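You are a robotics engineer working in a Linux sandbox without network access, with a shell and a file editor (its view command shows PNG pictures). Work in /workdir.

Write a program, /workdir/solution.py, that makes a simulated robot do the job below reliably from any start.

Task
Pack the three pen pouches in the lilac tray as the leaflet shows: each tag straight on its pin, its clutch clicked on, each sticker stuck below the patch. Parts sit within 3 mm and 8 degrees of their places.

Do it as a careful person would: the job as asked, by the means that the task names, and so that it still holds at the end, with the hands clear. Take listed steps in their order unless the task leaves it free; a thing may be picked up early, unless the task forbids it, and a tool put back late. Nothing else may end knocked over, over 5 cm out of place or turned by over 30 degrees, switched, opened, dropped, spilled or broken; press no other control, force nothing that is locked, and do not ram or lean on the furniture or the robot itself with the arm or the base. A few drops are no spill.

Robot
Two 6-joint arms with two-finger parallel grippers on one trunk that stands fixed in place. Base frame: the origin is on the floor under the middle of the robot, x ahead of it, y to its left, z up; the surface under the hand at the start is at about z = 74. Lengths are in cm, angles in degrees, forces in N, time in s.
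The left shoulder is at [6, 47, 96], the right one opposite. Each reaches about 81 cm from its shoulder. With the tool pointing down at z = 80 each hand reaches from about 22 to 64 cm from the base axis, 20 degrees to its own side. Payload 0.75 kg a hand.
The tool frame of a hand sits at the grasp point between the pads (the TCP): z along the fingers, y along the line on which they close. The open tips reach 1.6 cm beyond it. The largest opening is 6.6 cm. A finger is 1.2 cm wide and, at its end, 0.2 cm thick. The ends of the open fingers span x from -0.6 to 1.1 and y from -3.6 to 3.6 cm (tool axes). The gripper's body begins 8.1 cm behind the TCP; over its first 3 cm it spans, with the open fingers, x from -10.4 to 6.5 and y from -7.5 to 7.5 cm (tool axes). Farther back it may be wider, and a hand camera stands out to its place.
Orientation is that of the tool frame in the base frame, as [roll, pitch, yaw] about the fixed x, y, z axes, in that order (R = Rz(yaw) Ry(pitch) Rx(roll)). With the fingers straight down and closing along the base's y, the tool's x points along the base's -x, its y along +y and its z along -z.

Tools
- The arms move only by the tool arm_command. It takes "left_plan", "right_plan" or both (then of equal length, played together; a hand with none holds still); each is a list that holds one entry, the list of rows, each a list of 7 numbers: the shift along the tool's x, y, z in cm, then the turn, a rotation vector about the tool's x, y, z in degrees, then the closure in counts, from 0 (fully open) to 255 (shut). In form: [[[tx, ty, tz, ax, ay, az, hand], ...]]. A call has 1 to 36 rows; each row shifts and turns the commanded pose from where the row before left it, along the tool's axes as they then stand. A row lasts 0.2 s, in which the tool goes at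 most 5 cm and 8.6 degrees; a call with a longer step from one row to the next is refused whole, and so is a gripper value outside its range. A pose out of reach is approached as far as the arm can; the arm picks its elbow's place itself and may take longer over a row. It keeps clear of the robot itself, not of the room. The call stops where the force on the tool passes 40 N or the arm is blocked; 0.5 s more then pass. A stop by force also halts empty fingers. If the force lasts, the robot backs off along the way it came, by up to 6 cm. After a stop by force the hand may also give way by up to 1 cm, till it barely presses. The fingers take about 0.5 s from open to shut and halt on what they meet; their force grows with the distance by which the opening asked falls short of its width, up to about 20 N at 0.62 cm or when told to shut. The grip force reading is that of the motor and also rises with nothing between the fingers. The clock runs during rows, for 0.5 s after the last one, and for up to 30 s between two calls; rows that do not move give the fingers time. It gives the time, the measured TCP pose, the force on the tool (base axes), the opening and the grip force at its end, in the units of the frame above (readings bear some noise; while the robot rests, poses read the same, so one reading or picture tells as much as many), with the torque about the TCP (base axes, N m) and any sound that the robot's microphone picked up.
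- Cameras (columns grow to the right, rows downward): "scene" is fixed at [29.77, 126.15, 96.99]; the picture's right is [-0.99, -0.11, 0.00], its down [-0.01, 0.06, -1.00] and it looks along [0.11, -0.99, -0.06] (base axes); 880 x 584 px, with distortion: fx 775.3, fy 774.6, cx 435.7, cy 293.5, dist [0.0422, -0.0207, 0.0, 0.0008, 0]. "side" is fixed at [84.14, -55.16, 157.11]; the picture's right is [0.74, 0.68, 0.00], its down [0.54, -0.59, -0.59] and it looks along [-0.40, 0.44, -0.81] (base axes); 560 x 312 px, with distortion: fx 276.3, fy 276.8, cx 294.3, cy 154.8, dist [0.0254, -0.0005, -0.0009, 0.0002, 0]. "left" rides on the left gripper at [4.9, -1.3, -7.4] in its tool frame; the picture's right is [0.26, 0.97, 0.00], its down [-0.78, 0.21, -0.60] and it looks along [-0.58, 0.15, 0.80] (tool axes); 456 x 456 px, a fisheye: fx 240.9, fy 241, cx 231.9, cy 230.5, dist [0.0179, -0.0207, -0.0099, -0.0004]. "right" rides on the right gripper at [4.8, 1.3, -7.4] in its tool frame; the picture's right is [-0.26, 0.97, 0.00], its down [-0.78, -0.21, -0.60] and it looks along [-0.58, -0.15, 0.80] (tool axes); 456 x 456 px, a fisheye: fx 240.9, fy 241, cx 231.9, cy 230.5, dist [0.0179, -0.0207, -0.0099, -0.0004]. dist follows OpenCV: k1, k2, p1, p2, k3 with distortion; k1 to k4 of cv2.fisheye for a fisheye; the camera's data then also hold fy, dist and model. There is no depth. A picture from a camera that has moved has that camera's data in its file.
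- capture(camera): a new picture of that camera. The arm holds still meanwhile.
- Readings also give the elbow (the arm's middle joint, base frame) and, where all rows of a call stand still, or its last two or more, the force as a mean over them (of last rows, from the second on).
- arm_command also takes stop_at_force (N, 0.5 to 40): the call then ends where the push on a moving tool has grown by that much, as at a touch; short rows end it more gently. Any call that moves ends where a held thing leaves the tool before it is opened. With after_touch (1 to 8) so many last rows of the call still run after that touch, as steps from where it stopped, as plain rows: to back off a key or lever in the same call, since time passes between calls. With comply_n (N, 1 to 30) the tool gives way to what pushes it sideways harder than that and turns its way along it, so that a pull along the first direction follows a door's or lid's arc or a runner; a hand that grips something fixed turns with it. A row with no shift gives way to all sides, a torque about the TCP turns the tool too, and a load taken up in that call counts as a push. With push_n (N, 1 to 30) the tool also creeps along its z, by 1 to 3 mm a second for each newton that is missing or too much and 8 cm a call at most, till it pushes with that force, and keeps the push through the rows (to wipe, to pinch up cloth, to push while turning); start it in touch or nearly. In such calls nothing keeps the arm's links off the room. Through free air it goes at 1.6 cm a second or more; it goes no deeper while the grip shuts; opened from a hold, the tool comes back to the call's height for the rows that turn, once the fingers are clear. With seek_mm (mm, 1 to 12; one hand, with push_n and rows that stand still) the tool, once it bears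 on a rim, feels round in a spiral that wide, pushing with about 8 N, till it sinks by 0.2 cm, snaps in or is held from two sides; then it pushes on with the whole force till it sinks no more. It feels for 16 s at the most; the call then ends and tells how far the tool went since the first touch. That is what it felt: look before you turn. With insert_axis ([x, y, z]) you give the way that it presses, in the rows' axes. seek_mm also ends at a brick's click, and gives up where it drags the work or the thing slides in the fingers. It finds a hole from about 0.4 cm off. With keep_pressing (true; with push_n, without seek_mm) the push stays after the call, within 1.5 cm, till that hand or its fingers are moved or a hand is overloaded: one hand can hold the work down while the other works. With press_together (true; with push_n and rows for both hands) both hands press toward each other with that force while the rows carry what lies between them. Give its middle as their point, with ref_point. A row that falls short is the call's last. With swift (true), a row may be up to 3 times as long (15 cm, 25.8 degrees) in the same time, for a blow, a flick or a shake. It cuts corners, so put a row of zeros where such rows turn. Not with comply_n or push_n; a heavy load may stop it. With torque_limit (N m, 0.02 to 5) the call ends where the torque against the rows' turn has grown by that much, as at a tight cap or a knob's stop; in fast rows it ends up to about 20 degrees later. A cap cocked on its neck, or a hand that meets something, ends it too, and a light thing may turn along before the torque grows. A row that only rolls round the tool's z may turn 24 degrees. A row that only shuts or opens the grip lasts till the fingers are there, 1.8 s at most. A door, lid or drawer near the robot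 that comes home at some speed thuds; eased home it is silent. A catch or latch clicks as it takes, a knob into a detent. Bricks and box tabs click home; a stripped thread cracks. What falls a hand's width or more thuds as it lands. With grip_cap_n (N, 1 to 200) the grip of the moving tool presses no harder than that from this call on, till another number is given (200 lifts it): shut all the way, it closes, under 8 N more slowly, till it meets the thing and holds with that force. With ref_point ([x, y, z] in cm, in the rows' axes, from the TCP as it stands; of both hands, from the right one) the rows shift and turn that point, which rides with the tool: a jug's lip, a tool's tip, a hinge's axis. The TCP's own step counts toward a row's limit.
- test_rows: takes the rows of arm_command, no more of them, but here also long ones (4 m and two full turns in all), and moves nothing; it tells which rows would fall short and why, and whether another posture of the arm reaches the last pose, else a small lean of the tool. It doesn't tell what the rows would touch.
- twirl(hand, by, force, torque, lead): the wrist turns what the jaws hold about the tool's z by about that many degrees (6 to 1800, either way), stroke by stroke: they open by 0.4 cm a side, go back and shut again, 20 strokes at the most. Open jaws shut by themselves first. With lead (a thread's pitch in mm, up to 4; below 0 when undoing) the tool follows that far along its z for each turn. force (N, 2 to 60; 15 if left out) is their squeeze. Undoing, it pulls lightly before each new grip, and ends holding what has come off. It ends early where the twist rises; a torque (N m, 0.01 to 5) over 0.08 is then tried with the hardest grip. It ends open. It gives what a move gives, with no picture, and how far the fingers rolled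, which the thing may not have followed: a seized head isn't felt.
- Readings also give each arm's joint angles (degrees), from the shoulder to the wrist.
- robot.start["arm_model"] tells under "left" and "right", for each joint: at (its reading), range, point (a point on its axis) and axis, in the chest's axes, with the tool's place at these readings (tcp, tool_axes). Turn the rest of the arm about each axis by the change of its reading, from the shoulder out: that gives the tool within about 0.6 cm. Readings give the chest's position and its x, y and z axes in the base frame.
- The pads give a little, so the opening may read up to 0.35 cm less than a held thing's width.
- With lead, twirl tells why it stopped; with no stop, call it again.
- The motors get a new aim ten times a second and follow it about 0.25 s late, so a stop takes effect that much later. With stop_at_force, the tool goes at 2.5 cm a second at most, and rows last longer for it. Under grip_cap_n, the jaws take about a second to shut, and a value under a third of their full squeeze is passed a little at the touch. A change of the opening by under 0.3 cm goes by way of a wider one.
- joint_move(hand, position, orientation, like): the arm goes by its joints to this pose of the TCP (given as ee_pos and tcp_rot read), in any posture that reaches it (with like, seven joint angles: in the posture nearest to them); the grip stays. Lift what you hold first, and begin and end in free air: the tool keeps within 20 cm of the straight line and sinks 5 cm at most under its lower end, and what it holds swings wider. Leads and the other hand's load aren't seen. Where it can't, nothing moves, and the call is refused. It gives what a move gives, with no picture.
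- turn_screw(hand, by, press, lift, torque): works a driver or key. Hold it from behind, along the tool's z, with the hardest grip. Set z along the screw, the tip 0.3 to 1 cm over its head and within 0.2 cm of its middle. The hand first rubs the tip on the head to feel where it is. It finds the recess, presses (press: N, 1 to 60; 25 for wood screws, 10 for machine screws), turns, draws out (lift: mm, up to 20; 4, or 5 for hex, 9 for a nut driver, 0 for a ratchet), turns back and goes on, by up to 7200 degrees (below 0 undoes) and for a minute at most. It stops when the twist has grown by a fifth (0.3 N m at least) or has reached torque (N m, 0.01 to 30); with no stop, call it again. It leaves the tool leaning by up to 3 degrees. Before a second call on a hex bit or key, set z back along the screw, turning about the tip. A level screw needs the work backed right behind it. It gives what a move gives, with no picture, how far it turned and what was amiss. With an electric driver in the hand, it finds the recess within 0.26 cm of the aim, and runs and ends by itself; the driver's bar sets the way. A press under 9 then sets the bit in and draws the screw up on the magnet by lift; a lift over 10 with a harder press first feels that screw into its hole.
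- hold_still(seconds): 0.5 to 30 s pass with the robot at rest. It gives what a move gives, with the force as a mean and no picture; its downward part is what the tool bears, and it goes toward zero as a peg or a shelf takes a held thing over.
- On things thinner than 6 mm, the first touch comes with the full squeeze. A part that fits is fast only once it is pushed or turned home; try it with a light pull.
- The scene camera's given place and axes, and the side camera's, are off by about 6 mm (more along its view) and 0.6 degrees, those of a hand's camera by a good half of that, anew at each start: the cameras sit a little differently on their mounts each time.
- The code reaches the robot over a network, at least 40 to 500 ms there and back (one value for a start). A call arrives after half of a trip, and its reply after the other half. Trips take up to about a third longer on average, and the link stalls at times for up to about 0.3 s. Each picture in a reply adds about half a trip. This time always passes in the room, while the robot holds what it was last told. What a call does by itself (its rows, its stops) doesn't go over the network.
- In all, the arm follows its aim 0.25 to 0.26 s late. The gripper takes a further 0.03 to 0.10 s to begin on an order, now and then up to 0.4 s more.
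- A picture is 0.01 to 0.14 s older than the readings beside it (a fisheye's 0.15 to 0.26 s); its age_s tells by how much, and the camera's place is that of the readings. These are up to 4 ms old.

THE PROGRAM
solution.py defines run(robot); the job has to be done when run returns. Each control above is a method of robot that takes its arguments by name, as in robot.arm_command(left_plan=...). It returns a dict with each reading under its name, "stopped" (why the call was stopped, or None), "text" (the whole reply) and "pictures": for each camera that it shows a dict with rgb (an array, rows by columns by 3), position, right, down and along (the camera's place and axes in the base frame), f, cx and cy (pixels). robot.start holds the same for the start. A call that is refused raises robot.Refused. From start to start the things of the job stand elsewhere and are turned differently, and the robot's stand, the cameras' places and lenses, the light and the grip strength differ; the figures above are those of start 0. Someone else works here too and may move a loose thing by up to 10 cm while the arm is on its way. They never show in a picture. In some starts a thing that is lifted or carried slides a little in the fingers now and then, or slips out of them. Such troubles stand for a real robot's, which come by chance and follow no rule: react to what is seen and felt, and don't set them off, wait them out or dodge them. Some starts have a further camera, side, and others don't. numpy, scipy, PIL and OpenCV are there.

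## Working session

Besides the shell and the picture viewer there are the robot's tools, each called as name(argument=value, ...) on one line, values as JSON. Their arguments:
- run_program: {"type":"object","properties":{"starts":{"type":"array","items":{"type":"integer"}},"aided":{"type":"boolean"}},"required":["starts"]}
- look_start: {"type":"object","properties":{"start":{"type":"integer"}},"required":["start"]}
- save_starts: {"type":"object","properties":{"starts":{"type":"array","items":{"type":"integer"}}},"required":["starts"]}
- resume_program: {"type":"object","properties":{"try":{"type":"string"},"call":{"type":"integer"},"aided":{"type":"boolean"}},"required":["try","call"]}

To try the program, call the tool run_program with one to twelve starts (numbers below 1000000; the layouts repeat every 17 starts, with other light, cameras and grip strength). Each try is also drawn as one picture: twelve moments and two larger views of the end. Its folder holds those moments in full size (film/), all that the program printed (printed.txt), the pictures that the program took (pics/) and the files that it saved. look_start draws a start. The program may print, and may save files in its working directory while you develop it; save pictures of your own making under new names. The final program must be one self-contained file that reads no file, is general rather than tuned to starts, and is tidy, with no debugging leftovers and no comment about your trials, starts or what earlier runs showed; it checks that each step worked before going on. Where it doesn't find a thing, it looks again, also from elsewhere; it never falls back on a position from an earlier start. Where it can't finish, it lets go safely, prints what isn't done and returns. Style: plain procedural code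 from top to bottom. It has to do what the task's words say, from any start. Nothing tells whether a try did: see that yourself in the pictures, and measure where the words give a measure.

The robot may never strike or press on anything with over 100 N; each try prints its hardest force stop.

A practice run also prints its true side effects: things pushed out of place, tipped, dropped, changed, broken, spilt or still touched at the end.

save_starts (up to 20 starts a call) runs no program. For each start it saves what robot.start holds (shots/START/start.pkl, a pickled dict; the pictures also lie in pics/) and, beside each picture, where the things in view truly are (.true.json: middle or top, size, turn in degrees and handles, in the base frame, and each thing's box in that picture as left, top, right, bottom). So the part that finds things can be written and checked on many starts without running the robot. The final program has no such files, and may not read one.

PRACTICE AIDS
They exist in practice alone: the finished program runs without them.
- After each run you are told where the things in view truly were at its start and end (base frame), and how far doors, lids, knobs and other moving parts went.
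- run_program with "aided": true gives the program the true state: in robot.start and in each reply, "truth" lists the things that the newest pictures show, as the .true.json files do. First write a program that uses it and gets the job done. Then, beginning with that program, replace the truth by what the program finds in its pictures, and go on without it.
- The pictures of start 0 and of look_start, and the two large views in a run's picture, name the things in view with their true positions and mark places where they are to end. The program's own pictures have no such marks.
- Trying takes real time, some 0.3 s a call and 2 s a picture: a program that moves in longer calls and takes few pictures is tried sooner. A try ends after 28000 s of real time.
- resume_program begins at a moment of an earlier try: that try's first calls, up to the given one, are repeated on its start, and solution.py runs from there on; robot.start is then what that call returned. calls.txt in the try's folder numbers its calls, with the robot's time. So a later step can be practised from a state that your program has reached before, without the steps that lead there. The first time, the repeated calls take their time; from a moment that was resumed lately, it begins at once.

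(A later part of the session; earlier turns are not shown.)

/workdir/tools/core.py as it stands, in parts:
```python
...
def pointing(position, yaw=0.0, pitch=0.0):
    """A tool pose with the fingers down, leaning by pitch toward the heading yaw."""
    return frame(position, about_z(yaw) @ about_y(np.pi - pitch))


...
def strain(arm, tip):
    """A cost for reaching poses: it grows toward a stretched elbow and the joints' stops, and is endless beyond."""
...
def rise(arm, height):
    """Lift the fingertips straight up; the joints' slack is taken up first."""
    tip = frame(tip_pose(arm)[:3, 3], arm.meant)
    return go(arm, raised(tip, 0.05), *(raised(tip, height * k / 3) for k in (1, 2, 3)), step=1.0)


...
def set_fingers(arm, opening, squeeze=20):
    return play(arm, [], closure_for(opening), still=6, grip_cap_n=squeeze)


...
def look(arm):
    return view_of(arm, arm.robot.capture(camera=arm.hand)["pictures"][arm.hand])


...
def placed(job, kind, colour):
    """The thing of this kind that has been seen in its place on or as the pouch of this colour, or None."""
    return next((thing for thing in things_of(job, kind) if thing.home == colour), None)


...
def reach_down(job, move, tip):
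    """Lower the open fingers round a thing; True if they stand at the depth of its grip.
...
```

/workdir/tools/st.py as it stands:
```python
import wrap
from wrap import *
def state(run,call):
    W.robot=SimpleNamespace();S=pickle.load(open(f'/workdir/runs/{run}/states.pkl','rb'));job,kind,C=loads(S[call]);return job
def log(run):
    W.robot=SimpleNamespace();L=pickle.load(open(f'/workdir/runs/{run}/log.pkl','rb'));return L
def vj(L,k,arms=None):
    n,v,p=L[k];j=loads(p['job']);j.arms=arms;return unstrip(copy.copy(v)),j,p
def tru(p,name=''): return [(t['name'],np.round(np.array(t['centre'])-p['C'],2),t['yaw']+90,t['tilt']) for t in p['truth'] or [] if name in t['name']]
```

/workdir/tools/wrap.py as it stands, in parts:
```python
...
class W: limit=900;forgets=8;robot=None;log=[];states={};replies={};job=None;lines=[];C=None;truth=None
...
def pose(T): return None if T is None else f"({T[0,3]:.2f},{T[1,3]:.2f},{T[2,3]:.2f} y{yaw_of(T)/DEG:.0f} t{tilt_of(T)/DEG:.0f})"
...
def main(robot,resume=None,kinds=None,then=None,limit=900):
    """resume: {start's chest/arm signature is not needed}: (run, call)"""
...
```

```bash
cd /workdir; cat tools/t53.py; cat tools/t54.py; cat tools/judge.py; cat tools/brief.py; ls runs | tail -30
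```

```text
# sticker placements: radial/lateral drift by phase
import pickle,sys,re,glob,numpy as np
for d in sorted(glob.glob('../runs/05[356]_*')):
    R=pickle.load(open(d+'/replies.pkl','rb'));lines=open(d+'/trace.txt').read().split('\n');kind=None
    for i,l in enumerate(lines):
        w=l.split()
        if len(w)>3 and w[1]=='MOVE': kind=w[2];mv=w
        if len(w)>3 and w[1]=='lowered' and w[2]=='True' and kind==sys.argv[1] and mv[-2][0] in 'br':
            n=int(w[0]);h=int([x for x in lines[:i] if ' home ' in x][-1].split()[0]);r=R[n];hand=r['hand']
            q=r[hand+'_joint angles'];a=np.radians(q[0]*(1 if hand=='right' else -1));rad=np.array([np.cos(a),np.sin(a),0]);lat=np.array([-rad[1],rad[0],0])
            res=np.array([float(x) for x in re.findall(r'-?\d+\.?\d*',l.split('[')[1])]);goal=R[n]['tip']-res
            ch=next((x for x in lines[i:] if 'CHECK' in x),None)
            if ch is None: continue
            e=np.array([float(x) for x in re.findall(r'-?\d+\.?\d*',ch.split('(')[1])][:3])
            ks=[k for k in range(h,n+3) if k in R]
            if q[3]<float(sys.argv[2]):
              print(d[-3:],n,hand[0],f'el{q[3]:.0f}',mv[-1],' '.join(f"{(R[k]['tip']-goal)@rad*100:.0f}/{(R[k]['tip']-goal)[2]*100:.0f}" for k in ks[:-1]),f"| lat {res@lat*100:.0f} {(R[ks[-2]]['tip']-goal)@lat*100:.0f} rise {(R[ks[-1]]['tip']-goal)@lat*100:.0f} | err r{e@rad*100:.0f} l{e@lat*100:.0f}")
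# descents after home_in: radial/lateral drift
import pickle,sys,re,glob,numpy as np
rows=[]
for d in sorted(glob.glob(sys.argv[2] if len(sys.argv)>2 else '../runs/05[356]_*')):
    R=pickle.load(open(d+'/replies.pkl','rb'));lines=open(d+'/trace.txt').read().split('\n');kind=None
    for i,l in enumerate(lines):
        w=l.split()
        if len(w)>3 and w[1]=='MOVE': kind=w[2];mv=w
        if len(w)>3 and w[1]=='lowered' and kind==sys.argv[1] and mv[-2][0] in 'br':
            n=int(w[0]);hl=[x for x in lines[:i] if ' home ' in x][-1];h=int(hl.split()[0])
            if n not in R or 'False' in hl or h not in R: continue
            r=R[n];hand=r['hand']
            q=r[hand+'_joint angles'];a=np.radians(q[0]*(1 if hand=='right' else -1));rad=np.array([np.cos(a),np.sin(a),0]);lat=np.array([-rad[1],rad[0],0])
            res=np.array([float(x) for x in re.findall(r'-?\d+\.?\d*',l.split('[')[1])]);goal=R[n]['tip']-res
            ks=[k for k in range(h,n+1) if k in R];P=np.array([R[k]['tip']-goal for k in ks])
            lim={'clutch':0.95,'tag':0.15,'sticker':0.1,'pouch':0.2}[kind];k=np.argmax(P[:,2]<lim) if (P[:,2]<lim).any() else -1
            rows.append((q[3],w[2]=='True',P[0]@rad,P[0]@lat,P[k]@rad,P[k]@lat,P[-1]@rad,P[-1]@lat,len(ks)))
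rows=np.array(rows)
for lo,hi in((0,50),(50,60),(60,80),(80,180)):
    s=rows[(rows[:,0]>=lo)&(rows[:,0]<hi)]
    if len(s): print(sys.argv[1],f'elbow {lo}-{hi} n{len(s)} ok{s[:,1].mean():.2f}',' '.join(f'{n} {s[:,k].mean()*100:.0f}±{s[:,k].std()*100:.0f}' for k,n in zip(range(2,8),('hover r','l','| touch r','l','| end r','l'))),f'steps {s[:,8].mean():.1f}')
"""End state of aided runs from the last truth seen for each thing."""
from st import *
import sys
for run in sys.argv[1:]:
    L=log(run);rows=[]
    for k in range(len(L)-6,len(L)):
        n,v,p=L[k]
        if not p['truth']: continue
        T=p['truth'];tray=[t for t in T if 'tray' in t['name']]
        if not tray: continue
        c=np.array(tray[0]['centre'])
        for t in T:
            if 'pouch' in t['name'] and 'leaflet' not in t['name']:
                col=t['name'].split()[0];rows.append((col,tuple(np.round(np.array(t['centre'])[:2]-c[:2]-(0,POCKETS[col]),2))))
    v,j,p=vj(L,len(L)-1);out={}
    for k in range(len(L)-7,len(L)):
        v,j,p=vj(L,k)
        if not sight_tray(j,v): continue
        for t in things_of(j,POUCH):
            P=fit_patch(v,t.pose)
            if P is not None: out.setdefault(t.colour,[]).append((inverse(goal_of(j,POUCH,t.colour))@P)[:2,3])
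    print(run,{c:tuple(np.round(np.median(x,0),2).tolist()) for c,x in out.items()},'truth',{c:tuple(map(float,x)) for c,x in rows})
"""One line for each move of a run."""
import sys,re
for run in sys.argv[1:]:
    print('==',run);cur=''
    for l in open(f'/workdir/runs/{run}/trace.txt'):
        w=l.split()
        if len(w)<2: continue
        if w[1]=='MOVE':
            print(cur);cur=f"{w[0]} {w[2]} "+(w[3][0]+' '+re.sub(r'\.\d+','',w[5])+') '+w[8]+'>'+(w[10] if w[10][0]!='(' else 'stage')+' '+w[-1] if w[3]!='none' else 'none' if w[2] not in('review','straighten') else '')
        elif w[1]=='seen' and w[3]=='False': cur+=' SEEN-NO'
        elif w[1]=='picked' and w[2]=='None': cur+=' PICK-NO '+w[3]
        elif w[1]=='held':
            if w[3]=='UNSEEN': cur+=' unseen'
            else:
                x=[float(a) for a in re.findall(r'-?\d+\.?\d*',' '.join(w[3:6]))]
                if max(map(abs,x[:3]))>0.3 or abs(x[3])>3 or x[4]>3: cur+=f' shift({x[0]:.1f},{x[1]:.1f},{x[2]:.1f} y{x[3]:.0f} t{x[4]:.0f})'
        elif w[1] in('patch','tray') and w[2]=='False': cur+=f' no-{w[1]}'
        elif w[1]=='home' and w[2]=='False': cur+=' home-no'
        elif w[1]=='lowered' and w[2]=='False': cur+=' x'
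        elif w[1]=='CHECK': cur+=' '+('ok' if w[5]=='True' else 'BAD')+' '.join(w[6:9]).replace('0.','.')
        elif w[1]=='!!': cur+=' !'+('left-tool' if 'left the tool' in l else 'FORCE' if 'force' in l else 'BLOCKED' if 'blocked' in l else '')+''.join(s for s in('snap','thud','pop') if s in l)+'@'+w[0]
        elif w[1]=='FORGET': cur+=' FORGET'
        elif w[1]=='search': cur+=f' [search {w[0]}: {len(w)-2}]'
        elif w[1] in('ABORT','Traceback','NOTE'): cur+=' '+' '.join(w[1:])[:80]
    print(cur)
051_start105
051_start113
052_start105
053_start204
053_start205
053_start206
053_start207
053_start208
053_start209
054_start206
055_start210
055_start211
055_start213
055_start214
055_start216
055_start218
055_start219
055_start220
056_start205
056_start209
056_start212
056_start215
056_start217
056_start221
056_start222
056_start223
056_start224
056_start225
057_start215
058_start215
```

```bash
cd /workdir; python tools/brief.py 056_start215 | tail -14; cat > solution.py <<'EOF'
import sys; sys.path.insert(0,'/workdir/tools')
import wrap
from wrap import *
import re
CALL=int([l.split()[0] for l in open('/workdir/runs/056_start215/trace.txt') if ' MOVE ' in l and int(l.split()[0])>468][0])
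def test(job):
    p=placed(job,POUCH,'black');arm=job.arms['left']
    opts=[(float(strain(arm,p.pose@pointing((x,0,-1.4),0,pitch*DEG))),x,pitch) for x in (0,-2,-3) for pitch in (-10,0,10,20,30)];print(opts)
    _,x,p0=min(opts);grip=pointing((x,0,-1.4),0,p0*DEG)
    things=[t for t in job.things if t.home=='black' and t is not p];job.things=[t for t in job.things if not any(t is e for e in things)]
    m=SimpleNamespace(thing=p,arm=arm,grip=grip,start=p.pose)
    core.set_fingers(arm,6.6);print(core.reach_down(job,m,p.pose@grip));core.set_fingers(arm,0);print(arm.opening);core.rise(arm,2.5)
    core.rise(arm,6);base=np.array([-12,22,16.])
    for pitch in (p0,p0+30,p0+60,p0+80):
        tip=pointing(base,-20*DEG,pitch*DEG);print('strain',strain(arm,tip))
        if not np.isfinite(strain(arm,tip)): break
        core.go(arm,tip);v=core.look(arm)
        print(pitch,[(t['name'][:9],np.round(t['centre'],1).tolist(),t['tilt']) for t in W.truth if t['centre'][2]>82 and 'leaf' not in t['name']])
def run(robot): wrap.main(robot,resume=('056_start215',CALL),then=test,limit=900)
EOF
grep ' MOVE ' runs/056_start215/trace.txt | tail -6
```

```text
215 tag l (-4,-0,2) y-11p35>black y-51p35 ok(.07,-.07,-.03 y1 t0)
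244 tag r (5,-19,-0) y50p35>blue y52p35 shift(-0.0,-0.0,0.1 y4 t0) shift(0.0,0.0,-0.0 y-0 t5) x shift(0.0,0.0,-0.0 y-1 t6) x ok(.10,.04,-.01 y0 t0)
299 tag r (-7,-18,-0) y51p20>red y51p20 shift(-0.0,-0.0,0.1 y4 t0) ok(.04,.04,-.03 y2 t0)
324 review 
324 clutch l (-16,-4,-1) y-60p30>black y-45p30 !snap@354
356 clutch r (14,-28,-1) y-15p35>blue y45p35 shift(0.0,0.0,0.1 y0 t4) !snap@383
385 clutch r (0,-42,-1) y15p20>red y45p20 !snap@410
412 review  ok(.07,.03,-.03 y2 t0) ok(.10,.04,-.03 y0 t0) ok(.07,-.05,-.05 y1 t0)
421 sticker r (5,-33,-0) y30p30>black y30p30 BAD(.40,-.32,-.02 y1 t0)
468 sticker l (-4,7,2) y-9p15>black y-10p15 ok(-.14,.04,-.09 y-1 t0)
514 sticker r (-0,-33,-0) y-0p20>blue y0p20 ok(.01,-.05,-.03 y0 t0)
558 sticker r (-7,-33,-0) y-0p5>red y0p5 ok(.09,-.13,-.02 y0 t0)
596 review  ok(.11,.14,-.07 y-7 t0) ok(.11,.04,-.03 y0 t0) ok(.09,-.00,-.09 y-4 t0) ok(.10,-.13,-.05 y0 t0) ok(-.00,-.06,-.03 y0 t0) ok(-.11,-.01,-.19 y-1 t0)
613 straighten  ok(.13,.01,-.02 y-4 t0)
421 MOVE sticker right 3 (5.83,-33.68,-0.34 y-0 t0) y30p30 > black y30p30
468 MOVE sticker left 1 (-4.61,7.68,2.32 y1 t0) y-9p15 > black y-10p15
514 MOVE sticker right 1 (-0.53,-33.81,-0.64 y-0 t0) y-0p20 > blue y0p20
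558 MOVE sticker right 1 (-7.35,-33.68,-0.40 y-0 t0) y-0p5 > red y0p5
596 MOVE review none
613 MOVE straighten none red
```

resume_program(try="056_start215", call=514, aided=true)

```text
start 215: the program ran to its end; ended at 1361 s after 16 calls; force stops 0; side effects: pen pouch is still touched; picture: runs/059_start215/film.png
truly, at the start (base frame, cm): black pen pouch middle [52.1, 24.0, 77.0], turned -88.0 degrees; small hang tag middle [45.9, -21.5, 76.2], turned -87.0 degrees; domed sticker middle [45.9, -36.1, 76.3], turned -90.0 degrees; blue pen pouch middle [52.5, 15.5, 77.0], turned -91.0 degrees; small hang tag middle [52.5, -21.5, 76.2], turned -94.0 degrees; domed sticker middle [52.5, -36.1, 76.3], turned -90.0 degrees; red pen pouch middle [44.6, 32.6, 77.0], turned 80.0 degrees; small hang tag middle [59.1, -21.5, 76.2], turned -88.0 degrees; domed sticker middle [59.1, -36.1, 76.3], turned -90.0 degrees; pin clutch middle [54.4, -45.4, 74.6], turned -69.0 degrees; pin clutch middle [36.3, -6.8, 74.6], turned 44.0 degrees; pin clutch middle [68.2, -31.5, 74.6], turned -132.0 degrees; green work board middle [52.5, -2.5, 75.0], turned -90.0 degrees; lilac packing tray middle [53.3, -2.5, 75.7], turned -90.0 degrees
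truly, at the end (base frame, cm): black pen pouch middle [42.3, 18.9, 94.7], turned -111.0 degrees; small hang tag middle [58.4, -10.7, 78.6], turned -88.0 degrees; domed sticker middle [45.9, -36.1, 76.3], turned -90.0 degrees; blue pen pouch middle [53.6, -2.8, 77.4], turned -90.0 degrees; small hang tag middle [43.7, 18.4, 99.5], turned -113.0 degrees; domed sticker middle [52.5, -36.1, 76.3], turned -90.0 degrees; red pen pouch middle [53.4, -10.7, 77.4], turned -90.0 degrees; small hang tag middle [58.6, -2.7, 78.6], turned -89.0 degrees; domed sticker middle [38.8, 20.4, 90.8], turned -112.0 degrees; pin clutch middle [59.7, -10.7, 79.3], turned -38.0 degrees; pin clutch middle [43.7, 18.3, 101.0], turned 52.0 degrees; pin clutch middle [59.9, -2.8, 79.3], turned -72.0 degrees; lilac packing tray middle [53.5, -2.7, 75.7], turned -90.0 degrees; green work board middle [52.5, -2.5, 75.0], turned -90.0 degrees; green cord spool middle [57.0, 16.5, 54.8], turned -90.0 degrees; black cord spool middle [57.0, 25.0, 54.8], turned -90.0 degrees
[(inf, 0, -10), (inf, 0, 0), (inf, 0, 10), (1.1639141624161287, 0, 20), (0.2670297369768907, 0, 30), (inf, -2, -10), (inf, -2, 0), (inf, -2, 10), (0.20940604656529255, -2, 20), (0.3022182377103875, -2, 30), (inf, -3, -10), (inf, -3, 0), (1.9809572973437368, -3, 10), (0.1738455067487124, -3, 20), (0.32029175461470605, -3, 30)]
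True
5.12
strain 0.034759480887053947
20 [('black pen', [44.2, 18.2, 93.8], 1), ('small han', [48.7, 16.5, 95.1], 1), ('domed sti', [39.2, 20.2, 95.0], 1), ('pin clutc', [50.0, 16.0, 95.9], 1)]
strain 1.1807734196128705
50 [('black pen', [43.3, 18.6, 94.6], 30), ('small han', [46.7, 17.4, 98.1], 30), ('domed sti', [38.5, 20.5, 93.0], 30), ('pin clutc', [47.5, 17.1, 99.5], 30)]
strain 3.8620342452337373
80 [('black pen', [42.3, 18.9, 94.7], 59), ('small han', [43.7, 18.4, 99.5], 59), ('domed sti', [38.8, 20.4, 90.8], 59), ('pin clutc', [43.7, 18.3, 101.1], 59)]
strain inf
calls 530 views 3 real 32 cpu 1 home 7
```

```bash
cd /workdir; cp tools/core.py solution.py; cp -r src /workdir/src_056; cd tools; python t53.py sticker 62; python t54.py sticker; python t54.py tag; python t54.py clutch
```

```text
206 480 r el46 y21p25 2/103 10/91 7/34 11/27 10/12 6/-5 12/-6 26/-5 30/-6 26/-3 | lat -7 -12 rise -41 | err r-9 l-4
206 524 r el50 y1p10 -4/103 -4/59 -3/39 -5/15 1/12 3/11 12/11 17/10 15/16 | lat -25 -18 rise -21 | err r0 l-25
206 571 r el50 y11p10 7/115 4/76 11/51 8/29 6/1 12/-2 13/-2 14/-2 5/0 | lat -2 5 rise -14 | err r16 l-0
207 389 r el44 y31p20 1/73 8/63 13/57 9/33 18/24 14/-2 15/-4 27/-3 34/-4 37/-6 45/-4 | lat -11 -17 rise -13 | err r9 l-4
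207 434 r el54 y2p10 6/106 -1/48 6/45 10/29 10/10 12/9 15/9 21/9 | lat -6 -11 rise -10 | err r15 l3
207 482 r el55 y2p-10 1/113 3/88 1/45 -3/18 -1/-3 -0/-5 1/-4 -0/-11 | lat -3 -9 rise -4 | err r-1 l-2
208 522 r el46 y29p30 2/97 5/68 3/28 1/1 2/-3 13/-1 22/-3 26/-2 28/-4 37/-4 | lat -18 -35 rise -58 | err r24 l-24
208 572 l el54 y-10p10 -0/113 5/95 8/54 10/33 11/10 9/2 12/2 14/1 27/2 | lat 0 -2 rise -8 | err r6 l-6
208 620 r el47 y-0p15 0/69 10/67 13/41 12/13 12/1 13/-13 18/-15 21/-16 23/-29 | lat -8 -19 rise -37 | err r5 l10
211 430 r el55 y0p5 -0/106 0/83 -2/38 -4/21 -13/-9 -8/-11 -3/-12 7/-15 | lat -9 -22 rise -34 | err r-19 l-7
216 422 r el52 y-0p5 -8/82 -10/51 -11/36 -7/29 -6/-1 -5/-4 -3/-4 3/-3 4/-2 | lat 2 -4 rise -5 | err r-7 l4
218 386 r el58 y-1p5 6/101 7/56 3/32 4/15 -1/3 1/2 9/0 15/-10 | lat -4 -2 rise -0 | err r0 l-8
205 458 r el56 y-0p5 8/111 10/65 13/45 9/21 10/0 11/0 14/0 18/-18 | lat -5 -6 rise -3 | err r7 l-3
209 426 r el41 y40p25 -5/91 -5/56 -4/40 -5/19 -1/1 2/1 8/1 17/1 30/1 | lat 1 7 rise -13 | err r4 l-7
209 472 r el50 y-0p15 -5/89 -5/41 -4/36 -5/13 4/4 4/1 17/2 20/1 21/2 | lat -13 -15 rise -35 | err r23 l-5
212 386 r el52 y30p25 6/107 7/64 8/36 7/13 6/6 11/-10 16/-11 20/-11 23/-11 31/-9 | lat -11 -6 rise -10 | err r15 l13
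212 428 r el49 y0p5 2/96 8/74 -5/26 5/21 5/10 10/-6 11/-6 16/-10 21/-8 | lat -7 -9 rise -2 | err r12 l-5
215 448 r el45 y30p30 1/98 -11/26 0/26 2/16 2/5 7/4 11/5 16/8 | lat -14 -20 rise -59 | err r-4 l-51
215 497 l el57 y-10p15 -3/91 -5/69 -4/40 -7/14 -4/1 -4/-1 1/-2 3/-2 13/-8 | lat -9 -4 rise -11 | err r-13 l-7
215 540 r el50 y0p20 2/106 7/62 6/49 0/20 -1/0 3/0 5/-1 -4/-4 | lat 0 3 rise -16 | err r-3 l-4
215 580 r el60 y0p5 -1/91 -0/68 -2/31 -5/13 -3/1 -1/0 -7/2 | lat -10 -9 rise -19 | err r-2 l-16
217 389 r el54 y0p10 7/98 9/77 10/45 10/26 2/1 3/2 7/1 4/3 | lat -4 -5 rise 2 | err r-4 l-6
222 388 r el58 y-0p5 6/116 6/73 14/56 12/37 10/21 14/5 16/4 20/-6 | lat -12 -17 rise -13 | err r-9 l-18
223 413 r el44 y50p40 1/92 0/45 -6/3 -3/-6 10/5 13/-5 15/-4 23/-6 28/-5 34/-4 45/1 | lat -4 -6 rise -14 | err r13 l-6
223 457 r el49 y30p25 4/103 9/77 3/33 -7/-3 -2/-4 11/-2 16/-3 17/-4 14/1 | lat 1 -0 rise 4 | err r18 l17
223 554 r el46 y30p25 5/114 9/93 15/64 16/43 16/19 18/-2 19/-3 20/-3 23/-3 30/-3 | lat -1 -2 rise -7 | err r18 l-1
223 602 r el47 y-0p10 9/100 15/79 12/36 15/13 16/0 17/-2 21/-2 28/3 | lat -3 -1 rise -10 | err r27 l10
223 647 r el49 y10p10 -2/97 -6/57 -11/26 -5/12 -5/2 -1/0 4/-1 4/-1 8/2 | lat 1 1 rise -0 | err r4 l-5
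224 361 r el50 y30p25 -0/105 -2/61 -2/37 -0/25 -1/4 3/3 5/2 8/1 18/1 | lat -19 -29 rise -12 | err r14 l-14
224 408 r el54 y-0p10 -1/97 -1/75 -3/42 -14/2 2/2 6/1 8/-1 16/-13 | lat -6 -11 rise -4 | err r-10 l-14
225 474 r el51 y40p30 5/105 -3/48 1/36 5/23 7/11 7/11 16/10 32/9 35/7 51/10 | lat -2 -1 rise -16 | err r26 l-7
225 524 l el53 y-10p10 6/84 5/57 5/35 -6/-1 6/-2 9/-3 12/-4 15/-6 | lat -0 6 rise 0 | err r6 l1
225 576 r el47 y0p15 -7/71 -1/61 2/57 4/41 5/37 -1/12 1/11 16/12 17/10 27/4 | lat -5 -6 rise -45 | err r-7 l-11
sticker elbow 0-50 n13 ok1.00 hover r 1±4 l 2±4 | touch r 5±9 l -4±4 | end r 21±9 l -6±6 steps 8.5
sticker elbow 50-60 n19 ok1.00 hover r 2±5 l 1±4 | touch r 3±11 l -5±6 | end r 12±9 l -7±7 steps 7.6
sticker elbow 60-80 n16 ok1.00 hover r 0±4 l 1±5 | touch r 0±6 l -2±4 | end r 7±7 l -4±4 steps 7.0
sticker elbow 80-180 n24 ok1.00 hover r 1±4 l 1±3 | touch r 1±5 l -3±3 | end r 6±6 l -4±3 steps 6.5
clutch elbow 0-50 n38 ok0.53 hover r 1±9 l 1±5 | touch r 2±10 l -3±5 | end r 25±20 l -8±8 steps 10.7
clutch elbow 50-60 n49 ok0.45 hover r 1±8 l -0±6 | touch r 4±10 l -6±6 | end r 28±24 l -11±8 steps 10.7
clutch elbow 60-80 n23 ok0.87 hover r -1±5 l 1±4 | touch r -2±9 l -4±3 | end r 10±11 l -8±3 steps 9.0
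clutch elbow 80-180 n5 ok1.00 hover r -1±4 l 1±3 | touch r 1±7 l -0±3 | end r 4±11 l -4±4 steps 7.2Traceback (most recent call last):
  File "/workdir/tools/t54.py", line 20, in <module>
    s=rows[(rows[:,0]>=lo)&(rows[:,0]<hi)]
            ~~~~^^^^^
IndexError: too many indices for array: array is 1-dimensional, but 2 were indexed
```

```bash
cd /workdir; grep -n "release" -r src/*.py
```

```text
src/70_kinds.py:14:    """hull, parts: its shape; grips: cost and fingertip pose in its frame; opening, gap, release: how far apart the fingers
src/70_kinds.py:27:    opening=FULL_OPENING, gap=5.1, width=(2.8, 5.5), release=FULL_OPENING, lead=ORIGIN, hover=1.8, tolerance=0.11, turns=[0], roll=0.72)
src/70_kinds.py:34:    opening=FULL_OPENING, gap=5.8, width=(5.15, 6.15), release=FULL_OPENING, lead=np.array([HOLE_AT, 0, 0]), hover=1.5, tolerance=0.06, turns=[0], roll=0.45)
src/70_kinds.py:39:    opening=2.7, gap=1.4, width=(1.1, 1.65), release=2.7, lead=FOOT, hover=1.4, tolerance=0.045, turns=range(0, 360, 15), roll=0.22)
src/70_kinds.py:44:    opening=4.2, gap=3.25, width=(2.95, 3.5), release=3.75, lead=ORIGIN, hover=0.9, tolerance=0.07, turns=[0], roll=0.45)
src/85_handle.py:216:    let_go(arm, kind.release)
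```

```bash
cd /workdir; cat src/40_camera.py src/45_edges.py src/48_fingers.py src/50_tray.py
```

```text
# ---------------------------------------------------------------- cameras

def stated_camera(picture):
    u, _, vt = np.linalg.svd(np.array([picture["right"], picture["down"], picture["along"]], float).T)
    return frame(picture["position"], u @ vt)


def develop(view, rgb):
    """Give a view its colours, freed of their cast by the grey of the fingers, and its images in linear light."""
    cast = (np.median(rgb[view.lens > view.clear], axis=0) + 4) / (1.09, 1, 0.88)
    view.rgb = np.float32(rgb * cast[1] / cast)
    red, green, blue = np.moveaxis(255 * (view.rgb / 255) ** 1.9, 2, 0).copy()
    view.grey, view.green, view.yellow = (red + green + blue) / 3, green, (red + green) / 2 - 3 * blue


def view_of(arm, picture):
    arm.q = sharpened(arm, arm.q, stated_camera(picture) @ inverse(arm.mount), 0.0002)
    view = SimpleNamespace(arm=arm, q=arm.q.copy(), pose=camera_pose(arm), tips=arm.tips, opening=arm.opening,
                           focal=np.array([picture["f"], picture["fy"]]),
                           centre=np.array([picture["cx"], picture["cy"]]), dist=picture["dist"])
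    rows, columns = np.indices(picture["rgb"].shape[:2])
    view.clear = np.float32(np.hypot(columns - view.centre[0], rows - view.centre[1]) < 1.02 * view.focal[0])
    view.clear[:3] = view.clear[-3:] = view.clear[:, :3] = view.clear[:, -3:] = 0
    view.lens = view.clear.copy()
    mask_fingers(view)
    develop(view, np.float32(picture["rgb"]))
    return view


def look(arm):
    return view_of(arm, arm.robot.capture(camera=arm.hand)["pictures"][arm.hand])


def altered(view, **changes):
    return SimpleNamespace(**{**vars(view), **changes})


def stretch(view, angle):
    k, square = view.dist, angle * angle
    return 1 + square * (k[0] + square * (k[1] + square * (k[2] + square * k[3])))


def project(view, points):
    """The pixels of world points; those beyond the lens's rim land far outside the picture."""
    local = (np.asarray(points, float) - view.pose[:3, 3]) @ view.pose[:3, :3]
    radius = np.hypot(local[..., :1], local[..., 1:2]) + 1e-9
    angle = np.arctan2(radius, local[..., 2:])
    return view.centre + view.focal * local[..., :2] / radius * np.where(angle < 1.2, angle * stretch(view, angle), 9)


def rays(view, pixels):
    flat = (np.asarray(pixels, float) - view.centre) / view.focal
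    radius = angle = np.linalg.norm(flat, axis=-1, keepdims=True) + 1e-9
    for _ in range(8):
        angle = radius / stretch(view, angle)
    return np.concatenate([flat / radius * np.sin(angle), np.cos(angle)], axis=-1) @ view.pose[:3, :3].T


def on_level(view, pixels, height):
    """Where the rays of these pixels meet a level plane."""
    along = rays(view, pixels)
    return view.pose[:3, 3] + along * (height - view.pose[2, 3]) / np.minimum(along[..., 2:], -0.02)


def sample(image, pixels):
    pixels = np.asarray(pixels, np.float32)
    grid = pixels if pixels.ndim == 3 else pixels.reshape(-1, 1, 2)
    return cv2.remap(image, grid, None, cv2.INTER_LINEAR).reshape(pixels.shape[:-1] + image.shape[2:])


def lattice(half_x, half_y, cell):
    x, y = np.meshgrid(*(np.arange(-round(half / cell), round(half / cell) + 1) * cell for half in (half_x, half_y)),
                       indexing="ij")
    return np.stack([x, y, 0 * x], axis=-1)


def plan_view(view, pose, half_x, half_y, cell):
    """The picture laid flat on the x-y plane of a pose: its colours, where they count, and the places."""
    places = apply(pose, lattice(half_x, half_y, cell))
    pixels = project(view, places)
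    return sample(view.rgb, pixels), sample(view.clear, pixels) > 0.9, places


def blurred(image, width):
    return cv2.GaussianBlur(image.astype(np.float32), (0, 0), width)


# ---------------------------------------------------------------- fitting outlines

def outline(corners, spacing, sign=1):
    """Rows of point and direction along a closed line; the side to the left is the brighter for sign 1."""
    corners = np.asarray(corners, float)
    loop = np.vstack([corners, corners[:1]])
    length = np.r_[0, np.cumsum(np.linalg.norm(np.diff(loop, axis=0), axis=1))]
    count = max(8, round(length[-1] / spacing))
    marks = (np.arange(count) + 0.5) * length[-1] / count
    behind, points, ahead = (np.stack([np.interp(marks + lead, length, column) for column in loop.T], axis=1)
                             for lead in (-0.02, 0, 0.02))
    return np.hstack([points, sign * (ahead - behind) / np.linalg.norm(ahead - behind, axis=1, keepdims=True)])


def circle(x, y, z, radius):
    angles = np.linspace(0, 2 * np.pi, 72, endpoint=False)
    return np.stack([x + radius * np.cos(angles), y + radius * np.sin(angles), z + 0 * angles], axis=1)


def oblong(x, y, z, half_x, half_y, radius):
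    """A rectangle with round corners, counter-clockwise."""
    points = circle(0, 0, 0, radius)
    signs = np.repeat([(1, 1, 0), (-1, 1, 0), (-1, -1, 0), (1, -1, 0)], 18, axis=0)
    return points + signs * (half_x - radius, half_y - radius, 0) + (x, y, z)


def find_edges(view, image, pose, edges, reach, least):
    """For each model edge: the nearest fitting step in the image, its normal, and whether there is one."""
    points = apply(pose, edges[:, :3])
    pixels = project(view, points)
    along = project(view, points + 0.01 * edges[:, 3:] @ pose[:3, :3].T) - pixels
    normals = np.stack([along[:, 1], -along[:, 0]], axis=1) / (np.linalg.norm(along, axis=1, keepdims=True) + 1e-12)
    steps = np.arange(-reach - 1.5, reach + 1.51, 0.5)
    profile = sample(image, pixels[:, None] + steps[:, None] * normals[:, None])
    rise, steps = profile[:, 4:] - profile[:, :-4], steps[2:-2]
    peaks = (rise[:, 1:-1] >= rise[:, :-2]) & (rise[:, 1:-1] > rise[:, 2:])
    best = np.argmax(rise[:, 1:-1] * peaks * np.exp(-0.7 * (steps[1:-1] / reach) ** 2), axis=1)
    rows = np.arange(len(edges))
    before, top, after = (rise[rows, best + k] for k in range(3))
    offsets = steps[best + 1] + np.clip(0.25 * (after - before) / np.maximum(2 * top - before - after, 1e-6), -0.25, 0.25)
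    targets = pixels + offsets[:, None] * normals
    visible = sample(view.clear, pixels) > 0.9
    return targets, normals, visible & peaks[rows, best] & (top > least), visible


def fit_outline(view, image, pose, edges, spread, reaches=(6, 3, 2), least=10):
    """Lay a model's edges on those of an image.

    spread says how far the pose may be off along and about its own axes.  The answer holds the pose,
    its covariance, the share of edges in view, the share of those found in place and their mean miss.
    """
    spread, six = np.asarray(spread, float) + 1e-6, np.zeros(6)
    for reach in reaches:
        targets, normals, found, visible = find_edges(view, image, pose @ twist(six), edges, reach, least)
        for softness in (reach / 2, reach / 3, reach / 5):
            misses = [np.sum((project(view, apply(pose @ twist(six + step), edges[:, :3])) - targets) * normals, axis=1)
                      for step in np.vstack([np.zeros(6), np.eye(6) * 1e-4])]
            slope = (np.array(misses[1:]) - misses[0]).T / 1e-4
            weights = found / (1 + (misses[0] / softness) ** 2) ** 2 / 0.5 ** 2
            covariance = np.linalg.inv((slope.T * weights) @ slope + np.diag(spread ** -2))
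            six -= covariance @ ((slope.T * weights) @ misses[0] + six / spread ** 2)
    good = found & (np.abs(misses[0]) < 0.9)
    return SimpleNamespace(pose=pose @ twist(six), covariance=covariance, seen=visible.mean(),
                           share=good.sum() / max(visible.sum(), 1), good=good, visible=visible,
                           miss=np.where(found, np.minimum(np.abs(misses[0]), 2), 2)[visible].sum() / max(visible.sum(), 1))


def seek_outline(view, image, pose, edges, reach, yaws=(0,), cell=0.06, step=20):
    """Slide a flat model over the x-y plane of a pose: the best poses first, each with its share of edges."""
    rim = int(np.abs(edges[:, :2]).max() * 1.42 / cell) + 1
    half = np.round(np.broadcast_to(reach, 2) / cell).astype(int)
    pixels = project(view, apply(pose, lattice(*(half + rim) * cell, cell)))
    slopes = np.array(np.gradient(blurred(sample(image, pixels), 1.2))) * 3 * (sample(view.clear, pixels) > 0.9)
    slopes /= np.hypot(step, np.hypot(*slopes))
    scores = []
    for yaw in yaws:
        kernels = np.zeros((2, 2 * rim + 1, 2 * rim + 1), np.float32)
        i, j, _ = np.round(edges[:, :3] @ about_z(yaw).T / cell).astype(int).T + rim
        for kernel, normal in zip(kernels, (edges[:, 3:] @ about_z(yaw + np.pi / 2).T).T):
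            np.add.at(kernel, (i, j), normal / len(edges))
        scores.append(sum(cv2.matchTemplate(np.float32(slope), kernel, cv2.TM_CCORR) for slope, kernel in zip(slopes, kernels)))
    best = np.max(scores, axis=0)
    peaks = np.argwhere((best == cv2.dilate(best, np.ones((rim, rim)))) & (best > 0.1))
    found = [(best[i, j], pose @ level([*(np.array([i, j]) - half) * cell, 0], yaws[np.argmax([s[i, j] for s in scores])]))
             for i, j in peaks]
    return sorted(found, key=lambda each: -each[0])


def silhouette(view, pose, hull, spacing, sign=1):
    """The outline of a convex body as this view sees it; the body is the brighter side for sign 1."""
    local = apply(inverse(view.pose) @ pose, hull)
    order = cv2.convexHull(np.float32(local[:, :2] / np.maximum(local[:, 2:], 0.5)), clockwise=True, returnPoints=False)
    return outline(hull[order[:, 0]], spacing, sign)


# ---------------------------------------------------------------- fingers

FULL_OPENING = 6.6
# Cross-sections of a finger from its tip back: z, far and near x, inner and outer y.
FINGER_SECTIONS = np.array([(0, -0.49, 0.49, -0.02, 0.17), (-3.5, -1.75, 1.19, 0.33, 1.71),
                            (-5.2, -2.3, 2.0, 0.5, 3.6), (-6.5, -2.7, 2.7, 0.6, 4.0), (-9.7, -2.7, 2.7, 0.8, 4.0)])


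def finger_corners(opening):
    """The corners of both fingers' cross-sections in the fingertips' frame: finger, section, corner."""
    return np.array([[[(x, side * (opening / 2 + y), z) for x in (far, near) for y in (inner, outer)]
                      for z, far, near, inner, outer in FINGER_SECTIONS] for side in (1, -1)])


def finger_edges(opening):
    rows = []
    for side, (tip, middle, *_) in zip((1, -1), finger_corners(opening)):
        for a, b, first, last in ((middle[0], tip[0], 0, 0.9), (tip[0], tip[2], 0.2, 0.8), (tip[3], middle[3], 0.07, 0.7)):
            rows += [np.r_[a + part * (b - a), side * (b - a)] for part in np.linspace(first, last, 12)]
    return np.array(rows)


def mask_out(view, points, margin=2):
    """Mark what lies behind the convex hull of some world points as hidden."""
    local = (points - view.pose[:3, 3]) @ view.pose[:3, :3]
    local[:, 2] = np.maximum(local[:, 2], 0.3 * np.hypot(local[:, 0], local[:, 1]))
    hull = cv2.convexHull((local[:, :2] / local[:, 2:]).astype(np.float32))[:, 0]
    hull = np.vstack([np.linspace(a, b, 12) for a, b in zip(hull, np.roll(hull, -1, axis=0))])
    angle = np.arctan(np.linalg.norm(hull, axis=1, keepdims=True)) + 1e-9
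    pixels = np.int32(np.round(view.centre + view.focal * hull / np.tan(angle) * angle * stretch(view, angle)))
    cv2.fillPoly(view.clear, [pixels], 0)
    cv2.polylines(view.clear, [pixels], True, 0, 2 * margin + 1)


def mask_fingers(view):
    tip = view.pose @ view.tips
    for sections in finger_corners(view.opening):
        for pair in zip(sections[:-1], sections[1:]):
            mask_out(view, apply(tip, np.vstack(pair)))


def locate_fingers(arm, views):
    """Measure where the open fingertips lie before the hand's camera."""
    guess = inverse(arm.mount @ twist(arm.errors[MOUNT])) @ frame(FINGERTIP)
    shifts = []
    for view in views:
        bare = altered(view, pose=np.eye(4), clear=view.lens)
        fit = fit_outline(bare, view.grey, guess, finger_edges(FULL_OPENING), [0.5] * 3 + [0.003] * 3, (12, 8, 4, 2))
        if fit.share > 0.75:
            shifts.append(six_of(inverse(guess) @ fit.pose))
    arm.tips = guess @ twist(np.median(shifts, axis=0) if shifts else np.zeros(6))
    arm.fingers_seen = bool(shifts)


# ---------------------------------------------------------------- the tray and the arms' calibration

TRAY_HOLES = np.array([(1.8 * k, y, 0) for y in (4, -4) for k in range(-4, 5)])
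TRAY_SLIPS = (-1.8, 1.8, -3.6, 3.6)
HOLE_EDGES = np.vstack([outline(circle(*hole, 0.425), 0.33, -1) for hole in TRAY_HOLES])
TRAY_EDGES = np.vstack([HOLE_EDGES, outline(oblong(0, 0, 0, *TRAY_HALF, 1.2), 0.8)])


def search_tray(view, near, reach):
    """The pose at which the two rows of dark holes fit best within reach of a place, or None."""
    cell = 0.12
    rgb, valid, places = plan_view(view, level(near), reach + 10, reach + 10, cell)
    light = np.log(rgb.mean(axis=2) + 10)
    dark = np.clip(blurred(light, 0.6 / cell) - blurred(light, 0.25 / cell), -0.05, 0.1) * valid
    dark *= blurred(rgb[..., 2] - rgb[..., 1], 0.8 / cell) > -8
    dark = blurred(dark, 0.15 / cell)
    between = np.array([(1.8 * k + 0.9, y, 0) for y in (4, -4) for k in range(-4, 4)])
    beyond = np.array([(x, y, 0) for x in (9, -9) for y in (4, -4)])
    marks = np.vstack([TRAY_HOLES, between, beyond])
    signs = np.repeat([1, -1, -1], [len(TRAY_HOLES), len(between), len(beyond)])
    size, rim, best = len(dark), round(10 / cell), (0, None)
    for yaw in np.arange(-10, 10.1, 2) * DEG:
        for scale in (0.9, 0.95, 1, 1.05, 1.1):
            offsets = np.round(scale * marks @ about_z(yaw).T / cell).astype(int).clip(-rim, rim) + rim
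            score = sum(sign * dark[i:size - 2 * rim + i, j:size - 2 * rim + j] for sign, (i, j, _) in zip(signs, offsets))
            i, j = np.unravel_index(np.argmax(score), score.shape)
            if score[i, j] > best[0]:
                eye = view.pose[:3, 3]
                best = score[i, j], level(eye + (places[i + rim, j + rim] - eye) / scale, yaw)
    return best[1]


def fit_tray(view, guess):
    """The tray's pose near a guess, if both its holes and its rim are found there."""
    spread, fits = [1, 1, 1, 0.08, 0.08, 0.08], []
    for slip in (0, *TRAY_SLIPS):
        fit = fit_outline(view, view.grey, guess @ frame((slip, 0, 0)), HOLE_EDGES, spread, (4, 3, 2))
        fits.append(fit_outline(view, view.grey, fit.pose, TRAY_EDGES, spread, (4, 2, 2)))
    fit = max(fits, key=lambda fit: fit.good.sum())
    rim = slice(len(HOLE_EDGES), None)
    return fit if fit.seen > 0.55 and fit.share > 0.7 and fit.good[rim].sum() > 0.7 * fit.visible[rim].sum() > 20 else None


def add_sighting(view, fit):
    doubt = 4 * fit.covariance + np.diag([0.03] * 3 + [0.07 * DEG] * 3) ** 2
    view.arm.sightings.append((view.q, inverse(view.pose) @ fit.pose, np.linalg.inv(np.linalg.cholesky(doubt))))
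    refit(view.arm)
    view.pose = camera_pose(view.arm, view.q)


def refit(arm):
    """Choose the arm's errors so that its views agree on where the tray and its own fingertips are."""
    def misses(errors):
        fingers = ((arm.mount @ twist(errors[MOUNT]) @ arm.tips)[:3, 3] - FINGERTIP) / 0.04
        return np.concatenate([errors / ERROR_SPREAD, fingers * arm.fingers_seen]
                              + [weight @ six_of(camera_pose(arm, q, errors) @ seen) for q, seen, weight in arm.sightings])

    arm.errors = least_squares(misses, arm.errors, loss="soft_l1", f_scale=2, x_scale=ERROR_SPREAD, max_nfev=15).x
    if not arm.fingers_seen:
        arm.tips = inverse(arm.mount @ twist(arm.errors[MOUNT])) @ frame(FINGERTIP)


def find_tray(job):
    """Look over the table till the tray is seen, and put the world's origin on it."""
    arm = job.arms["right"]
    for place in np.array([(0, 0, 0), (-2, -16, 0), (-2, 14, 0), (6, -8, 0), (-10, 0, 0)]):
        travel(job, arm, backed(pointing(place, heading(arm, place) / 2, 25 * DEG), 18))
        view = look(arm)
        guess = search_tray(view, place, 18)
        fit = None if guess is None else fit_tray(view, guess)
        if fit:
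            for each in job.arms.values():
                each.base = shifted(each.base, -fit.pose[:3, 3] * (1, 1, 0))
            return True
    return False


def calibrate(job, arm, count=8):
    """Look at the tray from postures that differ as much as they can."""
    choices, views = [], []
    for yaw, pitch, roll in product(range(-75, 76, 25), range(0, 61, 15), (-20, 0, 20)):
        axes = pointing(ORIGIN, yaw * DEG, pitch * DEG) @ frame(rotation=about_x(roll * DEG))
        for distance in range(11, 40, 2):
            tip = backed(axes, distance)
            if tip[2, 3] > 9 and strain(arm, tip) < 2:
                choices.append((tip, distance))
                break
    nearest = min(distance for _, distance in choices)
    postures = np.array([joints_for(arm, tip) for tip, distance in choices if distance <= nearest + 7])
    joints = postures * (2, 2, 2, 1, 1, 0.5)
    gaps = -np.linalg.norm(joints - joints.mean(axis=0), axis=1)
    for attempt in range(2 * count):
        pick = np.argmax(gaps)
        spans = np.linalg.norm(joints - joints[pick], axis=1)
        gaps = np.minimum(gaps, spans) if attempt else spans
        travel(job, arm, tip_pose(arm, postures[pick]))
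        view = look(arm)
        guess = search_tray(view, ORIGIN, 6) if len(arm.sightings) < 4 else np.eye(4)
        fit = None if guess is None else fit_tray(view, guess)
        if fit:
            add_sighting(view, fit)
        views.append(view)
        if len(arm.sightings) >= count:
            break
    locate_fingers(arm, views)
    refit(arm)
    return len(arm.sightings) >= 3
```

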